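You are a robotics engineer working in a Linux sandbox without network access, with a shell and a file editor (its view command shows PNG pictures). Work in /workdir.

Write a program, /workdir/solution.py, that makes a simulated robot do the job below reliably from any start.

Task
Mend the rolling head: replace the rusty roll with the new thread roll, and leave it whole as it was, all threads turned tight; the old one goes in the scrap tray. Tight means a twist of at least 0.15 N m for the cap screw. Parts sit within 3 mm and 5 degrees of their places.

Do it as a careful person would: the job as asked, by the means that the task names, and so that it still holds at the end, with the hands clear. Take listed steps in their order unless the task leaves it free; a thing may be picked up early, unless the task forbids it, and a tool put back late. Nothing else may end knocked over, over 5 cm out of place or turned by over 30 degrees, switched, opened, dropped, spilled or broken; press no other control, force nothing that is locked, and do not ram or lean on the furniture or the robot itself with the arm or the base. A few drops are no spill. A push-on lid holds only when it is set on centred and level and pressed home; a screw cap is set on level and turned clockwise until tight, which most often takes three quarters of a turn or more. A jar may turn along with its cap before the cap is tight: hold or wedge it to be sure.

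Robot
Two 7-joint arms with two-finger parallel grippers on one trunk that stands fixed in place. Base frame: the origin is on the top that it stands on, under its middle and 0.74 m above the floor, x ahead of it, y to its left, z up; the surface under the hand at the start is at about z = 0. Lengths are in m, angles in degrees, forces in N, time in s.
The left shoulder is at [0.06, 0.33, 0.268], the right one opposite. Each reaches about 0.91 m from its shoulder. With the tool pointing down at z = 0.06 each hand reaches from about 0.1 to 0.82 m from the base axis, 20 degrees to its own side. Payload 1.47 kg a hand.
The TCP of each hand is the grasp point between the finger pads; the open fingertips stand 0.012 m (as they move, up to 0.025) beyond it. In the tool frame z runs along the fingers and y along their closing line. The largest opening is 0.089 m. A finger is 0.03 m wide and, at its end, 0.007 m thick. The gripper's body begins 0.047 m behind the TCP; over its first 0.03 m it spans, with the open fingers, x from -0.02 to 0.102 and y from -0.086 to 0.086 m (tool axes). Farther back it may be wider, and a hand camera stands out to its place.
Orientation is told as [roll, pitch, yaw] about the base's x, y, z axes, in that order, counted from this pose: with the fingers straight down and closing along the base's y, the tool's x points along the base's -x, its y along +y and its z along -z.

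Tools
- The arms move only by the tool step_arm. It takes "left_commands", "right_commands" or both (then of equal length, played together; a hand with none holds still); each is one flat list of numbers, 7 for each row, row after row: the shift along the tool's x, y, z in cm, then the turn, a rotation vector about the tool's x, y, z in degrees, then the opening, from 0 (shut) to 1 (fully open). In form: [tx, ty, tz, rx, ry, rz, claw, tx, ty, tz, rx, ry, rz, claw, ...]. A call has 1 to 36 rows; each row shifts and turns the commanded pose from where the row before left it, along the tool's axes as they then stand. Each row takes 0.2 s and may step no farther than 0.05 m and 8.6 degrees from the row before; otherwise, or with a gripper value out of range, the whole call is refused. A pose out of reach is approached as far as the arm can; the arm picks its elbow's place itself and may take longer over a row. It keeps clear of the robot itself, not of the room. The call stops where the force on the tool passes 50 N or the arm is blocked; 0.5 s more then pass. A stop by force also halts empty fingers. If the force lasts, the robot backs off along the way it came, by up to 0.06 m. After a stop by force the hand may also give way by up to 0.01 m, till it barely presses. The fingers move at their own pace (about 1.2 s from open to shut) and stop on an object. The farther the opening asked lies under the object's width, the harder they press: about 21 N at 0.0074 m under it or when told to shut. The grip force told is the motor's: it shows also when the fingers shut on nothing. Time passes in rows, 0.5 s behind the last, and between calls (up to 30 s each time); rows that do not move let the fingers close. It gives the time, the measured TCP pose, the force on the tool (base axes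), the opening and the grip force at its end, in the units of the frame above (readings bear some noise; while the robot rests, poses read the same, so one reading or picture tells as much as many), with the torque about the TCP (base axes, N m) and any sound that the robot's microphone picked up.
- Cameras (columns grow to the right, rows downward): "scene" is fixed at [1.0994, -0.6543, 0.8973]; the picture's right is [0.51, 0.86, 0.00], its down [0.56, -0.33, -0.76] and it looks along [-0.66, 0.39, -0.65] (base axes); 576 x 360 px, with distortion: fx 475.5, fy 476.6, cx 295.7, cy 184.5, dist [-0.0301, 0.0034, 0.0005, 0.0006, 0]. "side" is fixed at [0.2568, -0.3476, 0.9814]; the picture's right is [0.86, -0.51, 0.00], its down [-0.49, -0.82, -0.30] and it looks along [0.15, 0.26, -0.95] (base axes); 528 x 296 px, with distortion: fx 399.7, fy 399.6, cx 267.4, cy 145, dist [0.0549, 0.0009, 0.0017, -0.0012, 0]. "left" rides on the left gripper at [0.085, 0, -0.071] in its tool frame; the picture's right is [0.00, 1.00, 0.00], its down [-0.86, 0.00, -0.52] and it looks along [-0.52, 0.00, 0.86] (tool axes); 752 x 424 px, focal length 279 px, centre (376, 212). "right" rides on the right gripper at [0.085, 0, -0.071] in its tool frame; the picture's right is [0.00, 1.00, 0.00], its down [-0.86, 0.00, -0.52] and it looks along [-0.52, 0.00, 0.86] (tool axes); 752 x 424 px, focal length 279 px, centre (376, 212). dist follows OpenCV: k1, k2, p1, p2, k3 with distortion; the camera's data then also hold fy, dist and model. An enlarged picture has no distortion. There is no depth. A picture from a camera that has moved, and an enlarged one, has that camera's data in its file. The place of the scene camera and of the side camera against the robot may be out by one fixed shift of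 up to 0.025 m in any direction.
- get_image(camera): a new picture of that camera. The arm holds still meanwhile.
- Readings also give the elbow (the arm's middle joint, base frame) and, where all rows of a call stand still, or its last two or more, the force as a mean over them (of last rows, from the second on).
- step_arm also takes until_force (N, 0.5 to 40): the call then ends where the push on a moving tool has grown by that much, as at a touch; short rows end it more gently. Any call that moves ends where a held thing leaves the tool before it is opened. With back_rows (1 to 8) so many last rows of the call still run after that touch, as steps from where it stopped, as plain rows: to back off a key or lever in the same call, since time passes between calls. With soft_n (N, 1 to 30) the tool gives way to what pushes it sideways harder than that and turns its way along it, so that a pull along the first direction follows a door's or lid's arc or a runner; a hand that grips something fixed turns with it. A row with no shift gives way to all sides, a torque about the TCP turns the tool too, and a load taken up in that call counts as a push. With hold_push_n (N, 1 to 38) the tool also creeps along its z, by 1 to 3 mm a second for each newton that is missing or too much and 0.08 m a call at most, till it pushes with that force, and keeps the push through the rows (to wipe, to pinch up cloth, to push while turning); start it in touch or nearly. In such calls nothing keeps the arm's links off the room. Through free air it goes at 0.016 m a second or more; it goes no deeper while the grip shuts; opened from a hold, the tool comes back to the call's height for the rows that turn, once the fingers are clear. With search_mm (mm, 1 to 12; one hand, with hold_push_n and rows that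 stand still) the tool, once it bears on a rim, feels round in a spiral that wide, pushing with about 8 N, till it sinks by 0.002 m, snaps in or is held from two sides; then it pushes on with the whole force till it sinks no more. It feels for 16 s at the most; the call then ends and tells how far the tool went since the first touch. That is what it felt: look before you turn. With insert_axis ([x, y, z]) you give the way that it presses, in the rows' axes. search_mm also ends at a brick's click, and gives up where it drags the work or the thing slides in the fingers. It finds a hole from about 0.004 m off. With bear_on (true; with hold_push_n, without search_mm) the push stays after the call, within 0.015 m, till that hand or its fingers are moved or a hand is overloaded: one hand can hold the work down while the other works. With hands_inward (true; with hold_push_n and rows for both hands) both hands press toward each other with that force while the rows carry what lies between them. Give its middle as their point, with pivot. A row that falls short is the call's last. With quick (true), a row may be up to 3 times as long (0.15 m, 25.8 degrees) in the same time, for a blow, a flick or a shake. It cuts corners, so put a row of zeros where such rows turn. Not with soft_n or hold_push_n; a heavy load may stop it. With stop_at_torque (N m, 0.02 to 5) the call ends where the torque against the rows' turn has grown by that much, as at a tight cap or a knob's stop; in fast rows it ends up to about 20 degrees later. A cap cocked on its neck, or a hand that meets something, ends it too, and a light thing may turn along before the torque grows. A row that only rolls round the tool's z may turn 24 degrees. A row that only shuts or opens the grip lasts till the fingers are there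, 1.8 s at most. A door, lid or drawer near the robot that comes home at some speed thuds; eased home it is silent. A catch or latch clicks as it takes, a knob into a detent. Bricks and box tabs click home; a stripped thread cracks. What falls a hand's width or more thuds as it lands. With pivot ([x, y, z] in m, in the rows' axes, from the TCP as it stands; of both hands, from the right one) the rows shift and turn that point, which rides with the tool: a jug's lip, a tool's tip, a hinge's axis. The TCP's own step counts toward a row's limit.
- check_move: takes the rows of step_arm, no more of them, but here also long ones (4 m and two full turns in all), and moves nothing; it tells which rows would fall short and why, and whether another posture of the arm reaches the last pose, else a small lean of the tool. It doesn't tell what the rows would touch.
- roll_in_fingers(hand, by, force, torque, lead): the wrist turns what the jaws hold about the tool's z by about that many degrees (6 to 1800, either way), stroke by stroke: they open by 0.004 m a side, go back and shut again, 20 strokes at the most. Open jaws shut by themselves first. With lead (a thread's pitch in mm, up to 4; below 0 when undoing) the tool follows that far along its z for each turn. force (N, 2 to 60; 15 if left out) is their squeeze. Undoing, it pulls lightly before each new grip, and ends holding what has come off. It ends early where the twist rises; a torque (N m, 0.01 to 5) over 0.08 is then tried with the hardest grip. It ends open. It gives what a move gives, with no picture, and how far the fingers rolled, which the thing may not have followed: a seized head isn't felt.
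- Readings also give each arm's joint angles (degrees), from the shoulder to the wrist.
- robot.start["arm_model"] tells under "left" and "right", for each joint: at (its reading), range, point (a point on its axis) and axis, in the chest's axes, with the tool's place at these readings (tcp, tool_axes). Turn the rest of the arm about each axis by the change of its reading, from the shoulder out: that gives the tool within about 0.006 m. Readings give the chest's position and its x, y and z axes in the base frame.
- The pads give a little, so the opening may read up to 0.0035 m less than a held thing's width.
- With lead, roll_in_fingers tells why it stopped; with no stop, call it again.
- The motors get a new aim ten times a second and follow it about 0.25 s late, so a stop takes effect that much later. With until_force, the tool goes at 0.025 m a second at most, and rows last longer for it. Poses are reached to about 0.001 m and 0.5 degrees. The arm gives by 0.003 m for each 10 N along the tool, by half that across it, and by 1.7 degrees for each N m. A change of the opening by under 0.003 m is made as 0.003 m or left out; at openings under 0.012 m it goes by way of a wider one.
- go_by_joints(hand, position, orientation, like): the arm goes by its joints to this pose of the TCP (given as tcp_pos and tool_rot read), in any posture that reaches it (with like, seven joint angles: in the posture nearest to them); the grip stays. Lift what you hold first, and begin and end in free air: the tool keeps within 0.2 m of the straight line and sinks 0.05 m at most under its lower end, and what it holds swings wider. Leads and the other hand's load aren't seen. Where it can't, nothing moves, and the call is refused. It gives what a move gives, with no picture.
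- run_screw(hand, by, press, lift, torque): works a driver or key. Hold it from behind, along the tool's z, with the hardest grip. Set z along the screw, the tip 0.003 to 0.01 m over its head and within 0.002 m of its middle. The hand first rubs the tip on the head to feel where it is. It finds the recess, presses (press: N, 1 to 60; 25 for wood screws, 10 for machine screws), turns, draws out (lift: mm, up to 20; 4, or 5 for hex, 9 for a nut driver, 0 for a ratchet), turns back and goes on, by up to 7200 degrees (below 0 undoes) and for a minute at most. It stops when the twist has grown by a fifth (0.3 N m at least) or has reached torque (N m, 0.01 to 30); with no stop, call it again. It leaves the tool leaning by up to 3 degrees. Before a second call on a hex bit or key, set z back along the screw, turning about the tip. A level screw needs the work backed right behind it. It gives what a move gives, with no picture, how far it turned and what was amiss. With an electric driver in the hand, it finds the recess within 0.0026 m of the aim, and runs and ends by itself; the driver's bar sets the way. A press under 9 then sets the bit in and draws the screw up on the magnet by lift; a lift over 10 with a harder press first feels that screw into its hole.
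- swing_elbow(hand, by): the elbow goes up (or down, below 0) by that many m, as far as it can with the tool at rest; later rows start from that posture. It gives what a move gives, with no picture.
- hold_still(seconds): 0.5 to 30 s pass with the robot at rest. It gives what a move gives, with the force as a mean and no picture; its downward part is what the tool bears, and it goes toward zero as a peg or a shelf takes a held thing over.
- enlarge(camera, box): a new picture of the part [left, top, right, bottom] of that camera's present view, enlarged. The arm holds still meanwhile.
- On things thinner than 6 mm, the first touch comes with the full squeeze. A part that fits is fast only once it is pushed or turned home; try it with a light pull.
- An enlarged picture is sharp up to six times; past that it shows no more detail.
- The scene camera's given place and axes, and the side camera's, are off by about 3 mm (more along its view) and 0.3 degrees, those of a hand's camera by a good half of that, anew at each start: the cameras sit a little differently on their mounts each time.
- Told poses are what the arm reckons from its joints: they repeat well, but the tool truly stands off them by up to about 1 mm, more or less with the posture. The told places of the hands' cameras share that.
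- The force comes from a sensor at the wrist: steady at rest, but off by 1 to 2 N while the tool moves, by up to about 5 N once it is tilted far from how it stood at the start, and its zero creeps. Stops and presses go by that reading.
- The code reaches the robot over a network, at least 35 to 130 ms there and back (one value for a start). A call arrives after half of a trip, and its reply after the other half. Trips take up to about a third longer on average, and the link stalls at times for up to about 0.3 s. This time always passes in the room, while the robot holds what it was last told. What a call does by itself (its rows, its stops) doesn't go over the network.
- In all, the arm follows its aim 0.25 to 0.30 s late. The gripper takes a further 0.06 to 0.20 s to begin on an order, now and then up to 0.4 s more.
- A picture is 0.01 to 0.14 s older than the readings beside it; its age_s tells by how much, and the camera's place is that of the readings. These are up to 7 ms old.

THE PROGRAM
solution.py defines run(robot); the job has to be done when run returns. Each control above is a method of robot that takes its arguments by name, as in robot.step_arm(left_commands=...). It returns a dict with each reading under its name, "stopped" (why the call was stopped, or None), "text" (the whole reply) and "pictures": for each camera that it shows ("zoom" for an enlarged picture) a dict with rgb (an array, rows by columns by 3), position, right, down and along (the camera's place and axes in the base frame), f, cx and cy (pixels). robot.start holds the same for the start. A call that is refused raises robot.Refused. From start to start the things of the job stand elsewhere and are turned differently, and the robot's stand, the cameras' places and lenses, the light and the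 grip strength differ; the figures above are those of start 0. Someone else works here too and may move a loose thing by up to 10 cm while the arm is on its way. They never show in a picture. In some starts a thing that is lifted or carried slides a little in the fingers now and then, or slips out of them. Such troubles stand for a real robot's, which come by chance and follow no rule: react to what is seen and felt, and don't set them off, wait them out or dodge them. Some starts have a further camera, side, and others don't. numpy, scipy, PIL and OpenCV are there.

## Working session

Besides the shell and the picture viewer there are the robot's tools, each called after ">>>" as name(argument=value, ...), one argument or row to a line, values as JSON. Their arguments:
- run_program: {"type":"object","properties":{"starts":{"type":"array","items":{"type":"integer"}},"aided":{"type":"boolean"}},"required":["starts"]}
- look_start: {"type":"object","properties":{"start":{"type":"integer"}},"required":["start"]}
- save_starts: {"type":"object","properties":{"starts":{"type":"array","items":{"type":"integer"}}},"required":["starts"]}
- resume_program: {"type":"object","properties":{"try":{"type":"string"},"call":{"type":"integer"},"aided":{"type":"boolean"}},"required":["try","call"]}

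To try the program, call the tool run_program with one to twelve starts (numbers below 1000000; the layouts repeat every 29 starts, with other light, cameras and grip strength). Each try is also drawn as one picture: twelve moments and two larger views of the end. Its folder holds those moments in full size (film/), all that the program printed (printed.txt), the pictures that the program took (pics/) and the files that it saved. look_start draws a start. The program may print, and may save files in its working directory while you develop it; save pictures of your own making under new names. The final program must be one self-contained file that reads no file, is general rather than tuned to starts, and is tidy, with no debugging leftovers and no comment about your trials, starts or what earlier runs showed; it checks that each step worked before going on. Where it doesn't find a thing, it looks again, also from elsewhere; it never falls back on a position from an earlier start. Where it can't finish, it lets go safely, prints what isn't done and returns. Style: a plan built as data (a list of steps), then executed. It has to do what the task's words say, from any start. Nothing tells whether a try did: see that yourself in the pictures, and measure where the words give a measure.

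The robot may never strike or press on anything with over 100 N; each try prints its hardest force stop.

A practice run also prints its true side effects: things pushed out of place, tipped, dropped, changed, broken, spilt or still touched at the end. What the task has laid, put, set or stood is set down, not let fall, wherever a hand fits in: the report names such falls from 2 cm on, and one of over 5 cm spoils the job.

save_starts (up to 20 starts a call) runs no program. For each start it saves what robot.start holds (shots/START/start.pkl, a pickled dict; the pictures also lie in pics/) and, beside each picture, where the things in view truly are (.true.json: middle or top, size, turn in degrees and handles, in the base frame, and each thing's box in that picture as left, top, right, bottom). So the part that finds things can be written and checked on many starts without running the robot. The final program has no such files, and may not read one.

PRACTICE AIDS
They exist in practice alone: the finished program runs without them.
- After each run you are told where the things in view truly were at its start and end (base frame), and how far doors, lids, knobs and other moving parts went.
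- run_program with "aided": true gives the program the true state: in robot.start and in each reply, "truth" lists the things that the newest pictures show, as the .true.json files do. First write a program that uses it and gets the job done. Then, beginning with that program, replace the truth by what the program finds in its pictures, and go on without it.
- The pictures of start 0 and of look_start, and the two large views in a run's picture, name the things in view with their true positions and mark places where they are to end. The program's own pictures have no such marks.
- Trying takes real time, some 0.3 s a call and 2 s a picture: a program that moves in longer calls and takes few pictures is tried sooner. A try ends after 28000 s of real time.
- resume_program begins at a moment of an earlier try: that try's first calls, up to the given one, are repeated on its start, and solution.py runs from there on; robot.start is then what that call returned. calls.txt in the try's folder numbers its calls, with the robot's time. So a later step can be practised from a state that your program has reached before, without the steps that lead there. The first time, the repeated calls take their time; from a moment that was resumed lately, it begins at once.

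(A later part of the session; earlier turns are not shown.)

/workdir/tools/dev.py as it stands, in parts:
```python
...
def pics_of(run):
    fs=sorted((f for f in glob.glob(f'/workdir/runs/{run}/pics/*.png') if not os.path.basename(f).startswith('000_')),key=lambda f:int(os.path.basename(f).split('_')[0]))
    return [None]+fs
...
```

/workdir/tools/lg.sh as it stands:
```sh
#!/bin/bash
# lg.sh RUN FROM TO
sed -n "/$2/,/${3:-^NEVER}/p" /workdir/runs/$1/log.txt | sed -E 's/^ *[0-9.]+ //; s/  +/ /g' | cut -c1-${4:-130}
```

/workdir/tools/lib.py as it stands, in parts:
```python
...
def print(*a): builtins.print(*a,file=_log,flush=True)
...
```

```bash
cd /workdir; cat src/h_job.py; cat tools/trace.py
```

```text
# ---------------------------------------------------------------- the job

PINCH_GAP, PINCH_TIPS, PINCH_OFFSET, PINCH_SWING = 0.0175, 0.0862, 0.0095, 62.0
STIFF = 0.08                # N m: a screw that resists so much is not running freely
TIGHT = 0.3                 # N m: twice the least that counts as tight
KEY_BITE = 0.0042           # how deep the key goes into a screw's socket
UNDO, DO_UP = 1, -1
SCREWS = range(3)


class Job(Workbench):
    """The steps of the plan."""

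    def pin(self, index, z=0.0):
        """Pin 0 is the rusty roll's."""
        head = self.places[HEAD]
        return at(head.pos[:2] + turn("z", head.yaw)[:2, :2] @ PINS[index], z)

    def seat(self, thing):
        head = self.places[HEAD]
        if thing is PLATE:
            return Place(at(head.pos, PLATE_SEAT), head.yaw)
        return Place(self.pin(0, WASHER_SEAT if thing is WASHER else ROLL_SEAT), head.yaw)

    # Looking.

    def survey(self):
        views, things = [], (HEAD, KEY, TRAY, NEW_ROLL)
        for out, inward in ((0.36, 30.0), (0.3, 0.0), (0.45, 50.0)):
            views += self.look_over_table(out, inward)
            missing = next((thing for thing in things if not self.spot(thing, views)), None)
            if not missing:
                break
        else:
            raise Trouble(f"the {missing.name} is nowhere to be seen")
        self.room = Room(views, self.places)
        self.main = min(self.arms, key=lambda arm: max(
            abs(distance(self.places[thing].pos, arm.shoulder) - 0.41) + margin
            for thing, margin in ((HEAD, 0.06), (KEY, 0.0))))

    def measure_head(self):
        """Place the head, and the camera on its hand, from close views at four turns of the wrist."""
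        self.use(self.main)
        arm = self.arm
        arm.set_gap(FULL_GAP)
        for _ in range(3):
            pos, views, tool_axes = self.places[HEAD].pos, [], []
            for wrist in sorted((60, 140, 220, 300), reverse=arm.last_joint * arm.shoulder[1] > 0):
                self.go(pos, arm.heading(pos) + wrist)
                views.append(arm.look_closely(at(pos, PLATE_SEAT + 0.014), 0.05))
                tool_axes.append(arm.axes)
            fit = fit_head(views, tool_axes, pos)
            if fit:
                break
            self.search(HEAD)
        else:
            raise Trouble("the head's front plate cannot be made out")
        head, shift = fit
        arm.camera_at = arm.camera_at + shift
        for view, axes in zip(views, tool_axes):
            view.eye = view.eye + axes @ shift
        self.places[HEAD] = head._replace(yaw=rustiest_side(views, head))
        self.places.update({thing: self.seat(thing) for thing in (RUSTY_ROLL, WASHER, PLATE)})

    def look_at_head(self, wrist=None):
        arm, pos = self.arm, self.places[HEAD].pos
        yaw = yaw_and_pitch(arm.aim_axes)[0]
        self.go(pos, arm.heading(pos) + (wrist or np.clip(arm.wrist(arm.aim, yaw), *WRIST_RANGE)))
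        return arm.look_closely(at(pos, PLATE_SEAT), 0.06)

    def rise(self, edges, seat):
        """How far a part of the head stands above its seat; infinite if no view shows it there."""
        for wrist in (None, 120, 240):
            rise = fit_rise(self.look_at_head(wrist), edges, seat)
            if rise is not None:
                return rise
        return np.inf

    def is_seated(self, thing):
        self.arm.set_gap(FULL_GAP)
        return self.rise(thing.edges, self.seat(thing)) < 0.002

    def screw_rise(self, index):
        return self.rise(screw_edges(PINS[index]), self.seat(PLATE))

    # Screws, by the fingers.

    def spin(self, index, way, travel):
        """Turn a screw about this far along its thread.  Tells the end: "free", "stiff" or "turning".

        The pads hold the head near their edge so that they swing clear of the plate's boss.
        Each stroke ends with a light pull when undoing, and with a light push otherwise.
        """
        arm, screw, outward = self.arm, self.pin(index), self.places[HEAD].yaw + 120 * index
        yaw = min(outward, outward + 180, key=lambda yaw: abs(arm.wrist(screw, yaw) - 180))
        ajar, draw_by = PINCH_GAP / FULL_GAP, 0.003 if way == UNDO else -0.001

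        def pose(swing, lift=0.0):
            pos = screw[:2] + PINCH_OFFSET * unit(outward + swing)
            return at(pos, PINCH_TIPS + fingertip(SCREW_WIDTH) + lift), pointing_down(yaw + swing)

        self.go(pose(0)[0], yaw)
        arm.set_gap(PINCH_GAP)
        arm.move(*pose(0, 0.02))
        if not arm.feel(*pose(0)):
            self.let_go(PINCH_GAP)
            raise Trouble("the fingers do not get down beside the screw")
        swing, end, stiff = 0.0, "turning", 0
        needed = travel / (THREAD_PITCH * 2 * PINCH_SWING / 360)
        for stroke in range(1, round(needed) + 7):
            back = [(*pose(angle), ajar) for angle in np.linspace(swing, -way * PINCH_SWING, 7)]
            swing = way * PINCH_SWING
            forth = [(*pose(swing * (2 * share - 1), draw_by * share), 0.0) for share in np.linspace(0, 1, 7)]
            if not arm.play([(arm.aim, arm.aim_axes, ajar), *back[1:], back[-1], *forth], quick=True):
                break
            arm.aim = (arm.aim + arm.pos - arm.given()) / 2
            screw = screw + 0.3 * arm.given()
            stiff = stiff + 1 if -way * arm.torque_about(screw) > STIFF else 0
            if stiff == 2:
                end = "stiff"
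                break
            if way == UNDO and stroke >= needed and not stiff and arm.push()[2] > -2.0:
                end = "free"
                break
        arm.press(arm.aim - draw_by * UP)
        self.let_go(PINCH_GAP)
        return end

    def undo_screw(self, index):
        rise = 0.0
        for _ in range(TRIES):
            end = self.spin(index, UNDO, max(THREAD_LENGTH - rise, THREAD_PITCH))
            if end == "stiff":
                self.turn_with_key(index, UNDO)
                self.put_key_back()
            rise = self.screw_rise(index)
            if end == "free" and rise > THREAD_LENGTH - 0.0015:
                return
        raise Trouble("the screw does not come out")

    def spin_in_screw(self, index):
        rise = THREAD_LENGTH
        for _ in range(TRIES):
            end = self.spin(index, DO_UP, min(rise, THREAD_LENGTH))
            rise = self.screw_rise(index)
            if rise < 0.001:
                return
            if end == "stiff":
                self.spin(index, UNDO, max(THREAD_LENGTH - rise, THREAD_PITCH))
                rise = THREAD_LENGTH
        raise Trouble("the screw does not run in")

    # Parts.

    def lift_plate(self):
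        """Take the plate, with the loose screws in it; if it stays fast, a screw needs more turns."""
        for _ in range(3):
            if self.try_to_take(PLATE) or self.places[PLATE].pos[2] < PLATE_SEAT:
                return
            for index in SCREWS:
                self.spin(index, UNDO, THREAD_PITCH)
        raise Trouble("the front plate does not come off")

    def lay_aside(self, thing):
        if not self.hold:
            self.take(thing)
        self.set_aside()

    def find_tray(self):
        """The middle of the tray's floor and the way of its long sides, as seen from above it."""
        arm = self.arm
        for _ in range(TRIES):
            above = at(self.places[TRAY].pos, 0.27)
            yaw = self.best_yaw(lambda yaw: above, arm.heading(above) + WRISTS, 0.05, [])
            if yaw is None:
                break
            self.go(above, yaw)
            place = fit_oblong(arm.look(), TRAY, above)
            if place:
                self.places[TRAY] = place
                return Place(at(place.pos, TRAY_FLOOR), place.yaw)
            self.search(TRAY)
        raise Trouble("the scrap tray cannot be reached")

    def is_scrapped(self):
        floor = self.find_tray()
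        return sighting([self.arm.look()], RUSTY_ROLL, distance(MAP, floor.pos) < 0.05) is not None

    def scrap(self, thing):
        for _ in range(TRIES):
            if not self.hold:
                self.take(thing)
            if self.arm is not self.main:
                self.set_aside()
                continue
            floor = self.find_tray()
            if self.check_hold() and self.try_to_set_down(floor, [TRAY]) and self.is_scrapped():
                return
        raise Trouble(f"the {thing.name} does not get into the tray")

    def put_on(self, thing):
        """Fetch a part from the table and slide it onto its pin, or its pins."""
        seat = self.seat(thing)
        hover = PIN_TOP + 0.006 - seat.pos[2] + 0.005 * (thing is PLATE)
        for attempt in range(2 * TRIES):
            self.take_squarely(thing)
            yaw = self.carry_to(seat, [HEAD, PLATE, WASHER])
            nudge = at(0.0008 * min(attempt, 1) * unit(137 * attempt), 0.0)
            short = None if yaw is None else self.lower(seat.pos + nudge, yaw, hover, [PIN_TOP - 0.005 - seat.pos[2]])
            if short is not None and short > 0.002:
                self.arm.feel(self.arm.aim + (hover - short) * UP, limit=14.0)
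                continue
            if self.hold:
                self.places[thing] = seat
                self.let_go(thing.grip.width + 0.007)
            if self.is_seated(thing):
                self.places[thing] = seat
                return
        raise Trouble(f"the {thing.name} does not go onto its seat")

    # The key.

    def take_key(self):
        arm = self.arm
        for _ in range(TRIES):
            was = self.places[KEY]
            yaw = self.best_yaw(lambda yaw: at(was.pos, 0.18), arm.heading(was.pos) + WRISTS, 0.04, [KEY])
            if yaw is None:
                break
            self.go(at(was.pos, 0.18), yaw)
            place = fit_oblong(arm.look(), KEY, was.pos)
            if place is None:
                self.search(KEY)
                continue
            self.places[KEY] = place
            pos = at(place.pos, HOLDER_FLOOR + KEY_LENGTH - KEY_DEPTH)
            yaw = self.best_yaw(lambda yaw: pos, place.yaw + np.array([0, 180]), 0.04, [KEY])
            if yaw is None:
                break
            self.go(at(pos, 0.18), yaw)
            arm.set_gap(0.04)
            place = fit_oblong(arm.look(), KEY, place.pos)
            if place is None:
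                continue
            yaw += wrap(place.yaw - yaw, 180)
            pos, self.places[KEY] = at(place.pos, pos[2]), Place(place.pos, yaw)
            arm.move(pos + 0.05 * UP, pointing_down(yaw))
            arm.feel(pos, step=0.005)
            if arm.pos[2] < pos[2] + 0.012:
                arm.set_gap(0.0)
            if abs(arm.gap - KEY.grip.width) > 0.004:
                self.let_go(0.04)
                continue
            self.hold = KeyHold(KEY, np.array([0.0, 0.0, arm.pos[2] - HOLDER_FLOOR - KEY_LENGTH, 0.0, 0.0]))
            arm.hang = KEY_LENGTH + 0.01
            arm.feel(arm.aim + (HOLDER_TOP + 0.005) * UP, step=0.005, limit=14.0)
            if not self.is_lost():
                return
            self.let_go(0.04)
        raise Trouble("the hex key cannot be picked up")

    def measure_key(self):
        """Measure how the key sits, with bare table behind its tip."""
        arm, shunned = self.arm, []
        while len(shunned) < TRIES:
            shunned.append(self.room.free_spot(WASHER, self.places[HEAD].pos, [arm], shunned))
            yaw = arm.heading(shunned[-1]) + np.clip(arm.wrist(arm.aim, yaw_and_pitch(arm.aim_axes)[0]), 60, 300)
            self.go(at(shunned[-1][:2] - 0.065 * unit(yaw), 0.24), yaw)
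            if self.is_lost():
                self.hold, arm.hang = None, 0.0
                raise Trouble("the hex key has dropped")
            if self.hold.measure(arm.look_closely(arm.pos, 0.06), arm.pos, arm.axes):
                arm.hang = self.hold.pose(self.hold.values)[0][2] + 0.01
                return True
        return False

    def put_key_back(self):
        arm, place = self.arm, self.places[KEY]
        for attempt in range(2 * TRIES):
            if not self.hold:
                return
            self.measure_key()
            self.go(self.hold.tool_at(at(place.pos, CLEAR_HEIGHT), place.yaw)[0], place.yaw, -self.hold.tilt)
            hole = fit_standing(arm.look_closely(at(place.pos, HOLDER_TOP), 0.025), HOLE, place.pos, 0.008) or place
            nudge = 0.0015 * min(attempt, 1 + attempt / 4) * unit(place.yaw + 180 * attempt)
            pos, axes = self.hold.tool_at(at(hole.pos[:2] + nudge, HOLDER_FLOOR), place.yaw)
            arm.move(pos + (HOLDER_TOP + 0.025) * UP, axes)
            arm.feel(pos - 0.002 * UP, axes, limit=10.0)
            if arm.pos[2] < pos[2] + 0.028:
                self.let_go(0.04)
                if not fit_oblong(arm.look(), KEY, place.pos):
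                    raise Trouble("the hex key does not stand in its holder")
                return
            arm.move(arm.aim + 0.03 * UP, step=0.01)
        raise Trouble("the hex key does not go back into its holder")

    def try_key(self, index, way, nudge):
        """Set the key on a screw and turn it under a light push; True if that did its work."""
        arm, screw = self.arm, self.pin(index, SCREW_TOP)
        yaw = arm.heading(screw) + 180 - 75 * way
        screw = screw + at(nudge * unit(yaw), 0.0)

        def pose(angle, depth=KEY_BITE):
            return self.hold.tool_at(screw - depth * UP, yaw + way * angle)

        def twist():
            return -way * arm.torque_about(screw)

        self.go(pose(0)[0], yaw, -self.hold.tilt)
        arm.move(*pose(0, -0.028))
        done = arm.feel(*pose(0, -0.003))
        if done:
            arm.press(*pose(0))
            stiffens = not arm.play([(*pose(angle), 0.0) for angle in np.arange(4, 145, 4)],
                                    stop_at_torque=0.8 if way == UNDO else 0.2)
            angle = way * wrap(yaw_and_pitch(arm.axes)[0] - yaw)
            for _ in range(10 if stiffens and way == DO_UP else 0):
                if twist() < TIGHT:
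                    angle += 3
                    arm.press(*pose(angle))
            done = twist() >= TIGHT if way == DO_UP else not stiffens and arm.push()[2] < 5.0
            arm.press(*pose(angle - 6))
        arm.feel(arm.aim + 0.02 * UP, step=0.005, limit=14.0)
        return done

    def turn_with_key(self, index, way):
        for attempt in range(2 * TRIES):
            if not self.hold:
                self.take_key()
            sits_well = self.measure_key() and self.hold.values[2] < 0.016 and abs(self.hold.tilt) < 6
            if not sits_well:
                self.put_key_back()
            elif self.try_key(index, way, 0.0012 * (0, 0, 1, -1, 2, -2)[attempt % 6]):
                return
        raise Trouble("the key does not turn the screw")

    def tighten_screw(self, index):
        self.turn_with_key(index, DO_UP)

    # The end.

    def inspect(self):
        if not (self.is_seated(PLATE) and all(self.screw_rise(index) < 0.001 for index in SCREWS)):
            raise Trouble("the plate or a screw is not home")

    def clear_hands(self):
        if not self.arm.park():
            raise Trouble("the arm does not draw back")

    def leave_safely(self):
        """After a failure: put down what is held, and draw back."""
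        try:
            if self.hold and self.hold.thing is KEY:
                self.put_key_back()
            elif self.hold:
                self.set_aside()
        except Trouble:
            if self.hold:
                self.arm.feel(at(self.arm.aim, 0.02), step=0.005)
                self.let_go(self.hold.thing.grip.width + 0.012)
        self.arm.park()


PLAN = [
    ("find the things on the table", Job.survey),
    ("measure the head", Job.measure_head),
    *[(f"undo cap screw {i + 1}", Job.undo_screw, i) for i in SCREWS],
    ("lift the front plate off", Job.lift_plate),
    ("lay the front plate aside", Job.lay_aside, PLATE),
    ("lay the washer aside", Job.lay_aside, WASHER),
    ("put the rusty roll in the scrap tray", Job.scrap, RUSTY_ROLL),
    ("put the new roll on", Job.put_on, NEW_ROLL),
    ("put the washer on", Job.put_on, WASHER),
    ("put the front plate on", Job.put_on, PLATE),
    *[(f"spin cap screw {i + 1} in", Job.spin_in_screw, i) for i in SCREWS],
    *[(f"tighten cap screw {i + 1}", Job.tighten_screw, i) for i in SCREWS],
    ("put the hex key back", Job.put_key_back),
    ("inspect the head", Job.inspect),
    ("draw the hand back", Job.clear_hands),
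]


def run(robot):
    job = Job(robot)
    for number, (_, action, *arguments) in enumerate(PLAN):
        try:
            action(job, *arguments)
        except (Trouble, robot.Refused) as trouble:
            print(f"Stopped: {trouble}.  Not done: " + "; ".join(step[0] for step in PLAN[number:]) + ".")
            job.leave_safely()
            return
    print("The rolling head is mended.")


# ================= development tracing (not part of the final program) =================
import time as _time
_log = open('log.txt', 'w'); _S = dict(depth=0, clock=0.0, n=0, pics=0, truth=[], calls=0)
def _w(*a): print('%6.1f #%d' % (_S['clock'], _S['calls']), ' ' * _S['depth'], *a, file=_log, flush=True)
def _f(v):
    if isinstance(v, Thing): return v.name.replace(' ', '_')
    if isinstance(v, Place): return 'P(%s,%.1f)' % (_f(v.pos), v.yaw)
    if isinstance(v, np.ndarray) and v.size <= 6: return '[' + ' '.join('%.1f' % (x * 1e3 if abs(x) < 1 and i < 3 else x) for i, x in enumerate(v.ravel())) + ']'
    if isinstance(v, (float, np.floating)): return '%.4g' % v
    if isinstance(v, (tuple, list)) and len(v) < 6: return '(' + ','.join(map(_f, v)) + ')'
    if isinstance(v, (str, int, bool, np.bool_, type(None))): return str(v)
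    return '_'
def _truth(name, near):
    T = [t for t in _S['truth'] if name.split()[-1] in t['name'] and 'centre' in t and (name.split()[0] == 'rusty') == ('rusty' in t['name'])]
    if not T: return None
    return min(T, key=lambda t: np.linalg.norm(np.array(t['centre']) - near))
class _Robot:
    def __init__(s, r): s._r = r; s.start = r.start; s.Refused = r.Refused
    def __getattr__(s, name):
        def call(**k):
            _S['calls'] += 1
            rep = getattr(s._r, name)(**k)
            _S['clock'] = rep.get('clock', _S['clock'])
            if rep.get('pictures') and name in ('get_image', 'enlarge'): _S['pics'] += 1; _S['truth'] = rep.get('truth', [])
            extra = [l for l in rep['text'].split('\n') if l and not l.startswith(('left_', 'right_', 'chest', 'clock')) and 'joints allow' not in l and 'in reach' not in l]
            if name in ('step_arm', 'check_move') and (extra or rep.get('stopped')): _w('!', name, ' | '.join(extra)[:170])
            return rep
        return call
def _wrap(owner, name, enter=False, more=None):
    fn = getattr(owner, name) if owner else globals()[name]
    def g(*a, **k):
        args = '' if name in ('twist', 'measure', 'fit_head', 'fit_rise') else ','.join(x for x in map(_f, a) if x != '_')
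        if enter: _w('>', name, args)
        _S['depth'] += 1
        try: r = fn(*a, **k)
        finally: _S['depth'] -= 1
        if not enter or r is not None: _w(name, '' if enter else args, '->', _f(r), more(r, *a) if more else '')
        return r
    if owner: setattr(owner, name, g)
    else: globals()[name] = g
    return g
_match = match
def match(*a):
    r = _match(*a); _S['share'] = r[1]; return r
def _m_stand(r, view, thing, pos, *a):
    t = _truth(thing.name, pos); e = ''
    if t: e = 'true ' + _f(np.array([*t['centre'][:2], t['foot_top_z'][0]])) + ' tilt %s' % t['tilt']
    return 'q%.2f pic%d %s' % (_S['share'], _S['pics'], e)
def _m_hold(r, h, view, pos, axes):
    foot, ax = h.pose(h.values); mid = pos + axes @ (foot + ax[:, 2] * (0.054 if h.thing is KEY else h.length / 2)); t = _truth(h.thing.name, mid)
    e = ' err %s tilt %s' % (_f((np.array(t['centre']) - mid) @ axes), t['tilt']) if t else ''
    return '%s %s q%.2f pic%d%s' % (h.thing.name, _f(h.values), _S.get('share', 0), _S['pics'], e)
for _n in ('try_to_take', 'set_aside', 'search', 'take_key', 'try_key', 'put_key_back', 'spin', 'find_tray', 'try_to_set_down'): _wrap(Job, _n, True)
for _n in ('lower', 'is_seated', 'is_scrapped', 'choose_grip'): _wrap(Job, _n)
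_tq = Arm.torque_about
def _tq2(arm, p):
    r = _tq(arm, p)
    if _S.get('tq') != _S['calls']: _w('twist %.3f dF %s z %.1f gap %.1f' % (r, np.round(arm.push(), 1), arm.pos[2] * 1e3, arm.gap * 1e3))
    _S['tq'] = _S['calls']; return r
Arm.torque_about = _tq2
_wrap(Hold, 'measure', more=_m_hold); _wrap(KeyHold, 'measure', more=_m_hold)
_wrap(None, 'fit_standing', more=_m_stand)
for _n in ('fit_head', 'fit_oblong'): _wrap(None, _n)
_wrap(None, 'fit_rise', more=lambda *a: 'q%.2f pic%d' % (_S['share'], _S['pics']))
_wrap(None, 'sighting', more=lambda *a: 'pic%d' % _S['pics'])
_feel = Arm.feel
def _feel2(arm, pos, *a, **k):
    r = _feel(arm, pos, *a, **k); _w('feel', _f(pos), 'miss', _f(arm.pos - pos), 'dF', np.round(arm.push(), 1), 'gap %.1f' % (arm.gap * 1e3)); return r
Arm.feel = _feel2
def _step(name, action):
    def g(job, *a):
        _w('==', name); return action(job, *a)
    return g
PLAN[:] = [(s[0], _step(s[0], s[1]), *s[2:]) for s in PLAN]
_run = run
def run(robot):
    try: _run(_Robot(robot))
    finally: _w('END')
```

```bash
cd /workdir; ls runs | tail -12; ls runs/020_start11; tools/lg.sh 020_start11 "== tighten cap screw 1" "END" 170
```

```text
019_start0
019_start2
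019_start4
019_start9
020_start1
020_start11
020_start13
020_start14
020_start18
020_start21
020_start22
020_start7
calls.txt
film
film.png
log.txt
pics
printed.txt
solution.py
#358 == tighten cap screw 1
#358 > take_key 
#362 fit_oblong hex_key,[190.0 -64.6 0.0] -> P([195.0 -59.7 0.0],46.2) 
#366 fit_oblong hex_key,[195.0 -59.7 0.0] -> P([195.2 -59.0 0.0],45.3) 
#368 feel [195.2 -59.0 99.0] miss [0.1 0.4 -0.3] dF [-0.3 -0.3 0.4] gap 40.0
#370 feel [195.2 -59.0 149.0] miss [0.3 0.3 0.1] dF [-0.1 -0.3 -0.6] gap 17.6
#373 measure -> True hex key [1.0 0.0 -1.5 -0.2 0.0] q0.97 pic52 err [1.0 -0.6 -0.8] tilt 0
#373 > try_key 0,-1,0
#376 feel [295.2 127.2 192.5] miss [0.2 -0.5 -0.3] dF [0.1 0.2 0.1] gap 17.6
#378 ! step_arm stopped in row 7 (left hand): the torque grew by the amount asked; the commanded pose is now the measured one
#378 twist 0.000 dF [0.1 0. 0.6] z 185.4 gap 17.6
#379 twist 0.350 dF [-0.6 0.2 0.9] z 185.4 gap 17.6
#381 feel [295.0 127.4 205.3] miss [-0.0 -0.2 0.4] dF [ 0.1 -0.1 -0.2] gap 17.6
#381 try_key -> True 
#381 == tighten cap screw 2
#384 measure -> True hex key [1.1 0.0 -1.8 -0.3 0.0] q0.97 pic53 err [0.6 -0.4 0.2] tilt 0
#384 > try_key 1,-1,0
#387 feel [309.1 75.4 192.2] miss [-0.2 0.1 0.6] dF [-0.2 0. -0.1] gap 17.6
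#389 ! step_arm stopped in row 5 (left hand): the torque grew by the amount asked; the commanded pose is now the measured one
#389 twist -0.000 dF [-0.1 0.1 0.6] z 185.5 gap 17.6
#390 twist 0.259 dF [-0.5 0.4 0.8] z 185.4 gap 17.6
#391 twist 0.511 dF [ 0.1 -0.5 0.2] z 185.4 gap 18.0
#393 feel [309.0 75.6 205.0] miss [-0.1 -0.1 0.5] dF [ 0. -0.1 -0.4] gap 17.6
#393 try_key -> True 
#393 == tighten cap screw 3
#395 ! step_arm heard: thud | stopped in row 6 (left hand): the held thing left the tool; the commanded pose is now the measured one
#398 END
```

View /workdir/runs/020_start11/film.png

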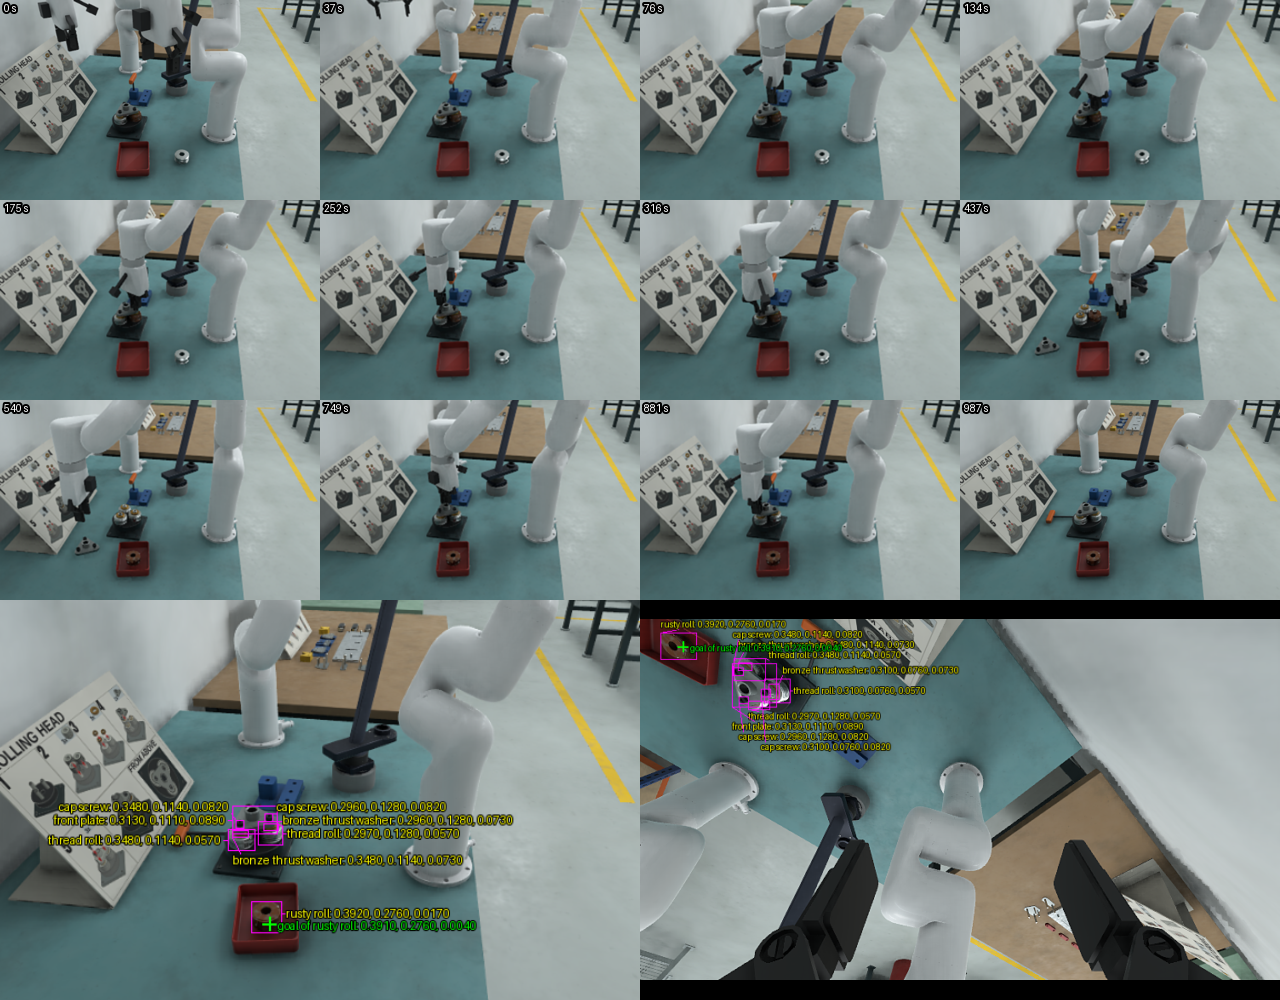

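```bash
cd /workdir; for s in 1 7 13 14 18 21 22; do echo "=== $s"; tools/lg.sh 020_start$s "== tighten cap screw 1" "END" 150 | grep -v "feel \[" | grep -v "twist -\?0.00[0-9]" ; done
```

```text
=== 1
#352 == tighten cap screw 1
#352 > take_key 
#356 fit_oblong hex_key,[557.7 -303.8 0.0] -> P([558.7 -303.3 0.0],136.8) 
#360 fit_oblong hex_key,[558.7 -303.3 0.0] -> P([554.1 -299.7 0.0],135.4) 
#367 measure -> True hex key [1.4 0.0 -2.6 0.2 0.0] q0.97 pic51 err [-0.2 0.1 -1.0] tilt 0
#367 > try_key 0,-1,0
#372 ! step_arm stopped in row 17 (right hand): the torque grew by the amount asked; the commanded pose is now the measured one
#373 twist 0.230 dF [-0.2 -0.4 1.4] z 184.1 gap 17.5
#374 twist 0.521 dF [ 0.6 -0.4 0.4] z 184.1 gap 18.1
#376 try_key -> True 
#376 == tighten cap screw 2
#379 measure -> True hex key [8.9 0.0 -15.3 -0.6 0.0] q0.97 pic52 err [-7.0 0.1 12.2] tilt 0
#379 > try_key 1,-1,0
#382 ! step_arm stopped in row 7 (right hand): the force on the tool changed by as much as was asked; the commanded pose now lies on the row's line, a
#383 try_key -> False 
#386 measure -> True hex key [1.5 0.0 -3.3 -0.1 0.0] q0.97 pic53 err [0.6 0.2 -0.7] tilt 0
#386 > try_key 1,-1,0
#391 ! step_arm stopped in row 17 (right hand): the torque grew by the amount asked; the commanded pose is now the measured one
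#391 twist -0.010 dF [-0.1 -0.3 1.1] z 183.3 gap 17.5
#392 twist 0.231 dF [ 1.1 0.2 -1.5] z 183.3 gap 17.5
#393 twist 0.430 dF [ 1.2 0.5 -2.2] z 183.3 gap 18.1
#395 try_key -> True 
#395 == tighten cap screw 3
#398 measure -> False hex key [1.5 0.0 -3.3 -0.1 0.0] q0.97 pic54 err [-0.1 0.1 0.3] tilt 0
#400 measure -> True hex key [5.7 0.0 -10.0 -0.3 0.0] q0.97 pic55 err [-3.6 0.2 6.4] tilt 0
#400 > try_key 2,-1,0
#403 ! step_arm stopped in row 7 (right hand): the force on the tool changed by as much as was asked; the commanded pose now lies on the row's line, a
#404 try_key -> False 
#407 measure -> True hex key [1.4 0.0 -0.2 -0.6 0.0] q0.97 pic56 err [0.6 0.0 -0.6] tilt 0
#407 > try_key 2,-1,0
#412 ! step_arm stopped in row 17 (right hand): the torque grew by the amount asked; the commanded pose is now the measured one
#412 twist 0.010 dF [-0.6 -0.6 0.4] z 186.3 gap 18.1
#413 twist 0.423 dF [ 0.7 -1.1 -1.5] z 186.3 gap 18.1
#415 try_key -> True 
#415 == put the hex key back
#418 measure -> True hex key [7.7 0.0 -11.1 -1.1 0.0] q0.97 pic57 err [-5.4 -0.3 11.0] tilt 0
#420 fit_standing key_holder's_hole,[554.1 -299.7 0.0],0.008 -> P([555.6 -301.0 0.0],0.0) q0.71 pic58 
#422 ! step_arm stopped in row 8 (right hand): the force on the tool changed by as much as was asked; the commanded pose now lies on the row's line, a
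#426 measure -> True hex key [1.2 0.0 0.4 -0.5 0.0] q0.71 pic59 err [0.7 -0.2 -1.0] tilt 1
#428 fit_standing key_holder's_hole,[554.1 -299.7 0.0],0.008 -> P([555.7 -301.1 0.0],0.0) q0.71 pic60 
#433 fit_oblong hex_key,[554.1 -299.7 0.0] -> P([554.1 -299.8 0.0],135.2) 
#433 == inspect the head
#436 fit_rise -> -0.0002584 q0.72 pic62
#436 is_seated front_plate -> True 
#438 fit_rise -> -0.0008899 q0.94 pic63
#440 fit_rise -> -0.001492 q0.94 pic64
#442 fit_rise -> -0.0009529 q1.00 pic65
#442 == draw the hand back
#445 END
=== 7
#364 == tighten cap screw 1
#364 > take_key 
#368 fit_oblong hex_key,[555.2 -303.6 0.0] -> P([558.8 -303.7 0.0],135.2) 
#372 fit_oblong hex_key,[558.8 -303.7 0.0] -> P([554.5 -300.4 0.0],134.8) 
#379 measure -> True hex key [0.2 0.0 -3.9 0.4 0.0] q1.00 pic57 err [-0.7 -0.7 -0.1] tilt 0
#379 > try_key 0,-1,0
#384 ! step_arm stopped in row 6 (right hand): the torque grew by the amount asked; the commanded pose is now the measured one
#385 twist 0.030 dF [ 0.1 -0.2 -1.6] z 182.5 gap 17.7
#386 twist 0.400 dF [ 0.5 -1. -2.3] z 182.5 gap 17.9
#388 try_key -> True 
#388 == tighten cap screw 2
#391 measure -> True hex key [0.3 0.0 -4.7 0.3 0.0] q1.00 pic58 err [0.7 0.7 -0.0] tilt 0
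#391 > try_key 1,-1,0
#396 ! step_arm stopped in row 8 (right hand): the torque grew by the amount asked; the commanded pose is now the measured one
#397 twist 0.040 dF [ 0.5 0.2 -1.8] z 182.1 gap 17.7
#398 twist 0.390 dF [-0.5 -0.7 0.7] z 182.2 gap 17.9
#400 try_key -> True 
#400 == tighten cap screw 3
#403 measure -> True hex key [0.1 0.0 -4.6 0.3 0.0] q1.00 pic59 err [0.7 0.2 0.3] tilt 0
#403 > try_key 2,-1,0
#408 ! step_arm stopped in row 10 (right hand): the torque grew by the amount asked; the commanded pose is now the measured one
#408 twist 0.010 dF [-0.2 0.4 0.7] z 182.2 gap 17.7
#409 twist 0.220 dF [0.1 0.3 0.3] z 182.2 gap 17.7
#410 twist 0.380 dF [-0.5 -0.5 1.4] z 182.2 gap 17.9
#412 try_key -> True 
#412 == put the hex key back
#415 measure -> True hex key [0.1 0.0 -4.5 0.4 0.0] q1.00 pic60 err [1.0 -0.2 -0.4] tilt 0
#417 fit_standing key_holder's_hole,[554.5 -300.4 0.0],0.008 -> P([555.5 -302.7 0.0],0.0) q0.56 pic61 
#422 fit_oblong hex_key,[554.5 -300.4 0.0] -> P([554.7 -301.0 0.0],134.8) 
#422 == inspect the head
#425 fit_rise -> 0.0001275 q0.81 pic63
#425 is_seated front_plate -> True 
#427 fit_rise -> -0.0006028 q0.94 pic64
#429 fit_rise -> -0.0009136 q0.88 pic65
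#431 fit_rise -> -0.0007982 q1.00 pic66
#431 == draw the hand back
#434 END
=== 13
#378 == tighten cap screw 1
#378 > take_key 
#382 fit_oblong hex_key,[122.0 -131.0 0.0] -> P([123.5 -131.3 0.0],-135.6) 
#386 fit_oblong hex_key,[123.5 -131.3 0.0] -> P([121.9 -131.3 0.0],45.2) 
#393 measure -> True hex key [0.8 0.0 -4.8 0.3 0.0] q1.00 pic59 err [0.6 -0.1 -0.1] tilt 0
#393 > try_key 0,-1,0
#398 ! step_arm stopped in row 4 (left hand): the torque grew by the amount asked; the commanded pose is now the measured one
#398 twist -0.010 dF [-0.2 -0.2 0.9] z 181.8 gap 17.7
#399 twist 0.270 dF [-0.1 -0.8 -2.2] z 181.8 gap 17.7
#400 twist 0.461 dF [ 0. -1.2 -2.5] z 181.8 gap 17.7
#402 try_key -> True 
#402 == tighten cap screw 2
#405 measure -> True hex key [0.8 0.0 -5.4 0.2 0.0] q1.00 pic60 err [0.8 -0.1 0.8] tilt 0
#405 > try_key 1,-1,0
#410 ! step_arm stopped in row 16 (left hand): the torque grew by the amount asked; the commanded pose is now the measured one
#411 twist 0.270 dF [-0.4 0.1 1.1] z 181.6 gap 17.7
#412 twist 0.510 dF [-0.1 -0.8 0.8] z 181.6 gap 17.7
#414 try_key -> True 
#414 == tighten cap screw 3
#417 measure -> True hex key [0.9 0.0 -4.8 0.3 0.0] q1.00 pic61 err [-0.0 -1.0 0.0] tilt 0
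#417 > try_key 2,-1,0
#422 ! step_arm stopped in row 4 (left hand): the torque grew by the amount asked; the commanded pose is now the measured one
#422 twist 0.020 dF [0.3 0. 0.5] z 181.9 gap 17.7
#423 twist 0.430 dF [-1.1 -0.7 0.3] z 181.9 gap 17.7
#425 try_key -> True 
#425 == put the hex key back
#428 measure -> True hex key [0.8 0.0 -5.3 0.2 0.0] q1.00 pic62 err [0.3 0.2 0.8] tilt 0
#430 fit_standing key_holder's_hole,[121.9 -131.3 0.0],0.008 -> None q0.27 pic63 
#435 fit_oblong hex_key,[121.9 -131.3 0.0] -> P([124.9 -128.5 0.0],45.7) 
#435 == inspect the head
#438 fit_rise -> -0.0002804 q0.90 pic65
#438 is_seated front_plate -> True 
#440 fit_rise -> 6.128e-05 q0.91 pic66
#442 fit_rise -> -0.0001147 q0.88 pic67
#444 fit_rise -> -0.0004466 q1.00 pic68
#444 == draw the hand back
#447 END
=== 14
#390 == tighten cap screw 1
#390 > take_key 
#394 fit_oblong hex_key,[485.0 -234.0 0.0] -> P([484.6 -231.7 0.0],135.5) 
#398 fit_oblong hex_key,[484.6 -231.7 0.0] -> P([483.6 -228.9 0.0],135.0) 
#405 measure -> True hex key [0.9 0.0 -4.6 0.1 0.0] q0.97 pic59 err [1.0 0.4 0.1] tilt 0
#405 > try_key 0,-1,0
#410 ! step_arm stopped in row 5 (right hand): the torque grew by the amount asked; the commanded pose is now the measured one
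#411 twist 0.221 dF [ 0.8 -0.3 -1.7] z 181.7 gap 17.6
#412 twist 0.410 dF [ 0.5 -0.7 -1.9] z 181.7 gap 17.6
#414 try_key -> True 
#414 == tighten cap screw 2
#417 measure -> True hex key [0.9 0.0 -4.7 0.1 0.0] q0.97 pic60 err [-0.5 -0.2 -0.2] tilt 0
#417 > try_key 1,-1,0
#422 ! step_arm stopped in row 17 (right hand): the torque grew by the amount asked; the commanded pose is now the measured one
#422 twist 0.010 dF [-0.1 0.1 1. ] z 181.7 gap 17.6
#423 twist 0.100 dF [ 0.9 0.6 -1.7] z 181.7 gap 17.6
#424 twist 0.431 dF [ 0.7 -0.2 -1.9] z 181.8 gap 17.6
#426 try_key -> True 
#426 == tighten cap screw 3
#429 measure -> True hex key [1.0 0.0 -4.9 0.2 0.0] q0.97 pic61 err [0.6 0.7 -0.2] tilt 0
#429 > try_key 2,-1,0
#434 ! step_arm stopped in row 7 (right hand): the torque grew by the amount asked; the commanded pose is now the measured one
#434 twist 0.020 dF [0.1 0.2 1. ] z 182.0 gap 17.6
#435 twist 0.449 dF [-0.9 -0.5 1.1] z 182.0 gap 17.6
#437 try_key -> True 
#437 == put the hex key back
#440 measure -> True hex key [1.0 0.0 -4.7 0.3 0.0] q0.97 pic62 err [-0.3 0.5 0.0] tilt 0
#442 fit_standing key_holder's_hole,[483.6 -228.9 0.0],0.008 -> P([484.5 -230.4 0.0],0.0) q0.52 pic63 
#447 fit_oblong hex_key,[483.6 -228.9 0.0] -> P([481.0 -225.7 0.0],135.3) 
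#447 == inspect the head
#450 fit_rise -> -0.00021 q0.76 pic65
#450 is_seated front_plate -> True 
#452 fit_rise -> -8.133e-05 q0.91 pic66
#454 fit_rise -> -0.0002625 q0.91 pic67
#456 fit_rise -> 7.263e-05 q1.00 pic68
#456 == draw the hand back
#459 END
=== 18
#396 == tighten cap screw 1
#396 > take_key 
#400 fit_oblong hex_key,[554.9 -300.7 0.0] -> P([558.0 -302.7 0.0],135.9) 
#404 fit_oblong hex_key,[558.0 -302.7 0.0] -> P([554.4 -299.7 0.0],135.2) 
#411 measure -> True hex key [1.0 0.0 -4.4 0.0 0.0] q0.94 pic60 err [0.2 0.5 0.0] tilt 0
#411 > try_key 0,-1,0
#418 try_key -> False 
#421 measure -> True hex key [1.4 0.0 -5.1 0.0 0.0] q0.94 pic61 err [0.3 0.8 0.5] tilt 0
#421 > try_key 0,-1,0
#426 ! step_arm stopped in row 17 (right hand): the torque grew by the amount asked; the commanded pose is now the measured one
#427 twist 0.381 dF [-0.3 -1.1 2.1] z 182.0 gap 17.6
#429 try_key -> True 
#429 == tighten cap screw 2
#432 measure -> True hex key [1.4 0.0 -4.6 0.1 0.0] q0.94 pic62 err [-0.4 0.0 0.2] tilt 0
#432 > try_key 1,-1,0
#437 ! step_arm stopped in row 17 (right hand): the torque grew by the amount asked; the commanded pose is now the measured one
#437 twist 0.010 dF [ 0. -0.4 0.9] z 182.3 gap 17.6
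#438 twist 0.120 dF [-0.3 -0.5 0.5] z 182.3 gap 17.6
#439 twist 0.462 dF [-0.2 -1.8 0.9] z 182.3 gap 17.6
#441 try_key -> True 
#441 == tighten cap screw 3
#444 measure -> True hex key [1.3 0.0 -4.4 0.1 0.0] q0.94 pic63 err [0.3 0.0 0.1] tilt 0
#444 > try_key 2,-1,0
#449 ! step_arm stopped in row 17 (right hand): the torque grew by the amount asked; the commanded pose is now the measured one
#449 twist 0.020 dF [-0.2 0.2 0.9] z 182.2 gap 17.6
#450 twist 0.110 dF [-0.1 0.1 -1.6] z 182.2 gap 17.6
#451 twist 0.472 dF [ 0.9 -0.4 -2.7] z 182.3 gap 17.6
#453 try_key -> True 
#453 == put the hex key back
#456 measure -> True hex key [1.3 0.0 -4.5 0.2 0.0] q0.94 pic64 err [0.2 0.1 0.5] tilt 0
#458 fit_standing key_holder's_hole,[554.4 -299.7 0.0],0.008 -> P([555.5 -301.4 0.0],0.0) q0.50 pic65 
#463 fit_oblong hex_key,[554.4 -299.7 0.0] -> P([550.6 -298.6 0.0],135.6) 
#463 == inspect the head
#466 fit_rise -> -0.0002545 q0.83 pic67
#466 is_seated front_plate -> True 
#468 fit_rise -> -0.0001094 q0.97 pic68
#470 fit_rise -> -0.000291 q0.91 pic69
#472 fit_rise -> -0.0004684 q1.00 pic70
#472 == draw the hand back
#475 END
=== 21
#355 == tighten cap screw 1
#355 > take_key 
#359 fit_oblong hex_key,[519.7 -338.3 0.0] -> P([523.3 -338.5 0.0],136.1) 
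#363 fit_oblong hex_key,[523.3 -338.5 0.0] -> P([518.9 -334.9 0.0],134.9) 
#370 measure -> True hex key [1.4 0.0 -3.9 -0.0 0.0] q1.00 pic52 err [-0.4 0.1 0.1] tilt 0
#370 > try_key 0,-1,0
#375 ! step_arm stopped in row 9 (right hand): the torque grew by the amount asked; the commanded pose is now the measured one
#375 twist 0.010 dF [-0.2 0.2 0.3] z 182.5 gap 17.5
#376 twist 0.043 dF [ 1.7 -0.7 -2.3] z 182.3 gap 17.5
#377 twist 0.483 dF [ 2.3 -0.8 -2.5] z 182.3 gap 17.5
#379 try_key -> True 
#379 == tighten cap screw 2
#382 measure -> True hex key [1.5 0.0 -4.2 -0.0 0.0] q1.00 pic53 err [-0.2 -0.0 -0.0] tilt 0
#382 > try_key 1,-1,0
#387 ! step_arm stopped in row 15 (right hand): the torque grew by the amount asked; the commanded pose is now the measured one
#387 twist 0.010 dF [0.2 0. 1.6] z 182.4 gap 17.5
#388 twist 0.191 dF [ 1.3 0.4 -1.7] z 182.4 gap 17.5
#389 twist 0.491 dF [ 1.6 0.1 -2.3] z 182.4 gap 17.5
#391 try_key -> True 
#391 == tighten cap screw 3
#394 measure -> True hex key [2.0 0.0 -4.8 -0.1 0.0] q1.00 pic54 err [-0.2 0.1 0.3] tilt 0
#394 > try_key 2,-1,0
#399 ! step_arm stopped in row 3 (right hand): the torque grew by the amount asked; the commanded pose is now the measured one
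#399 twist 0.011 dF [0.4 0.3 0.8] z 183.1 gap 17.5
#400 twist 0.479 dF [-0.6 0.1 2.6] z 183.1 gap 17.5
#402 try_key -> True 
#402 == put the hex key back
#405 measure -> True hex key [1.7 0.0 -4.3 -0.1 0.0] q1.00 pic55 err [0.2 0.1 0.3] tilt 0
#407 fit_standing key_holder's_hole,[518.9 -334.9 0.0],0.008 -> P([519.6 -336.1 0.0],0.0) q0.52 pic56 
#412 fit_oblong hex_key,[518.9 -334.9 0.0] -> P([518.2 -334.3 0.0],134.7) 
#412 == inspect the head
#415 fit_rise -> -0.0001385 q0.83 pic58
#415 is_seated front_plate -> True 
#417 fit_rise -> -0.0001996 q0.94 pic59
#419 fit_rise -> -0.0009429 q0.91 pic60
#421 fit_rise -> -0.0003197 q1.00 pic61
#421 == draw the hand back
#424 END
=== 22
#378 == tighten cap screw 1
#378 > take_key 
#382 fit_oblong hex_key,[192.0 11.4 0.0] -> P([196.0 13.7 0.0],-135.4) 
#386 fit_oblong hex_key,[196.0 13.7 0.0] -> P([194.0 10.9 0.0],-135.0) 
#393 measure -> True hex key [0.2 0.0 -3.4 0.2 0.0] q1.00 pic56 err [0.1 -0.0 -0.3] tilt 0
#393 > try_key 0,-1,0
#398 ! step_arm stopped in row 10 (left hand): the torque grew by the amount asked; the commanded pose is now the measured one
#399 twist 0.240 dF [-0.2 -0.1 -1.4] z 183.2 gap 17.6
#400 twist 0.461 dF [-0.1 -1.2 -2.7] z 183.2 gap 17.6
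#402 try_key -> True 
#402 == tighten cap screw 2
#405 measure -> True hex key [0.3 0.0 -3.7 0.3 0.0] q1.00 pic57 err [0.3 0.5 -0.4] tilt 0
#405 > try_key 1,-1,0
#410 ! step_arm stopped in row 8 (left hand): the torque grew by the amount asked; the commanded pose is now the measured one
#410 twist 0.010 dF [-0.1 0. 0.9] z 183.0 gap 17.6
#411 twist 0.391 dF [ 0.2 -1.2 -1.7] z 183.0 gap 17.6
#413 try_key -> True 
#413 == tighten cap screw 3
#416 measure -> True hex key [-0.0 0.0 -3.2 0.3 0.0] q1.00 pic58 err [0.3 0.1 -0.5] tilt 0
#416 > try_key 2,-1,0
#421 ! step_arm stopped in row 11 (left hand): the torque grew by the amount asked; the commanded pose is now the measured one
#422 twist 0.060 dF [-1. -1.3 0.3] z 183.4 gap 17.6
#423 twist 0.470 dF [-1.2 -0.9 0.6] z 183.4 gap 17.6
#425 try_key -> True 
#425 == put the hex key back
#428 measure -> True hex key [0.4 0.0 -3.9 0.4 0.0] q1.00 pic59 err [-0.3 0.7 0.0] tilt 0
#430 fit_standing key_holder's_hole,[194.0 10.9 0.0],0.008 -> P([195.2 11.7 0.0],-0.0) q0.48 pic60 
#435 fit_oblong hex_key,[194.0 10.9 0.0] -> P([194.0 10.1 0.0],45.1) 
#435 == inspect the head
#438 fit_rise -> -1.311e-05 q0.85 pic62
#438 is_seated front_plate -> True 
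#440 fit_rise -> -0.0003616 q0.91 pic63
#442 fit_rise -> -0.000387 q0.79 pic64
#444 fit_rise -> -0.0008926 q1.00 pic65
#444 == draw the hand back
#447 END
```

```bash
cd /workdir; cat tools/dev.py; cat tools/tile.py; python3 - <<'E'
exec(open('tools/dev.py').read())
p=pics_of('020_start1'); print(p[51:58])
E
```

```text
# loads the src files for offline work
import glob,pickle,sys,time
import numpy as np
for f in sorted(glob.glob('/workdir/src/[a-z]_*.py')): exec(compile(open(f).read(),f,'exec'),globals())
HEADS={'A':(0.38891,-0.17678,-45),'B':(.31820,.10607,-135),'C':(.24749,.03536,-135),'D':(.31820,.17678,-135),'E':(.2,-.15,-90),'F':(.31820,-.10607,-45),'G':(.35355,-.21213,-45)}
LAY={s:k for k,v in dict(A=(0,1,3,5,7,12,16,18,24,25,27),B=(2,6,10,11,15,17,19,20),C=(4,13,26,28),D=(8,22),E=(9,23),F=(14,),G=(21,)).items() for s in v}
def head_of(s): return HEADS[LAY[s%29]]
def load(f): return pickle.load(open(f,'rb'))
def pic_of(r): return list(r['pictures'].values())[0]
def tool_of(p):
    C=np.array([[0,1,0],[-.855,0,-.5186],[-.5186,0,.855]]);A=np.array([p['right'],p['down'],p['along']]);R=A.T@C
    return p['position']-R@[.085,0,-.071],R
def overlay(view,edges,origin,axes,s=2,im=None,col=(0,0,255)):
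    if im is None: im=cv2.resize((255*(view.rgb[...,::-1]/255.)**.7).astype('uint8'),None,fx=s,fy=s,interpolation=cv2.INTER_CUBIC)
    px,n,v=draw(view,edges,origin,axes)
    for p in px[v]: cv2.circle(im,tuple(int(round(x)) for x in ((p+.5)*s-.5)*16),12,col,-1,cv2.LINE_AA,4)
    return im
import json,os,re
def pics_of(run):
    fs=sorted((f for f in glob.glob(f'/workdir/runs/{run}/pics/*.png') if not os.path.basename(f).startswith('000_')),key=lambda f:int(os.path.basename(f).split('_')[0]))
    return [None]+fs
def picture(f):
    p=json.load(open(f[:-4]+'.json'));p['rgb']=cv2.imread(f)[...,::-1].copy();p['position']=np.array(p['position']);return p
def shift_of(run):
    m=re.search(r'fit_head.*-> \(P\(\[(.*?)\],(.*?)\),\[(.*?)\]',open(f'/workdir/runs/{run}/log.txt').read())
    return np.array(m[1].split(),float)*1e-3,float(m[2]),np.array(m[3].split(),float)*1e-3
def view_of(run,n,table=None):
    p=picture(pics_of(run)[n]);pos,R=tool_of(p);return View(p,p["position"]+R@shift_of(run)[2],table),pos,R
import sys,cv2,numpy as np
out,cols,scale=sys.argv[1],int(sys.argv[2]),float(sys.argv[3])
ims=[]
for f in sys.argv[4:]:
    im=cv2.imread(f);im=cv2.resize(im,(int(752*scale),int(424*scale)),interpolation=cv2.INTER_AREA)
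    cv2.putText(im,f.split('/')[-1][:-4],(4,16),0,0.5,(0,255,255),1);ims.append(im)
while len(ims)%cols: ims.append(ims[0]*0)
cv2.imwrite(out,np.vstack([np.hstack(ims[i:i+cols]) for i in range(0,len(ims),cols)]))
['/workdir/runs/020_start1/pics/417_zoom.png', '/workdir/runs/020_start1/pics/429_zoom.png', '/workdir/runs/020_start1/pics/436_zoom.png', '/workdir/runs/020_start1/pics/449_zoom.png', '/workdir/runs/020_start1/pics/451_zoom.png', '/workdir/runs/020_start1/pics/458_zoom.png', '/workdir/runs/020_start1/pics/469_zoom.png']
```

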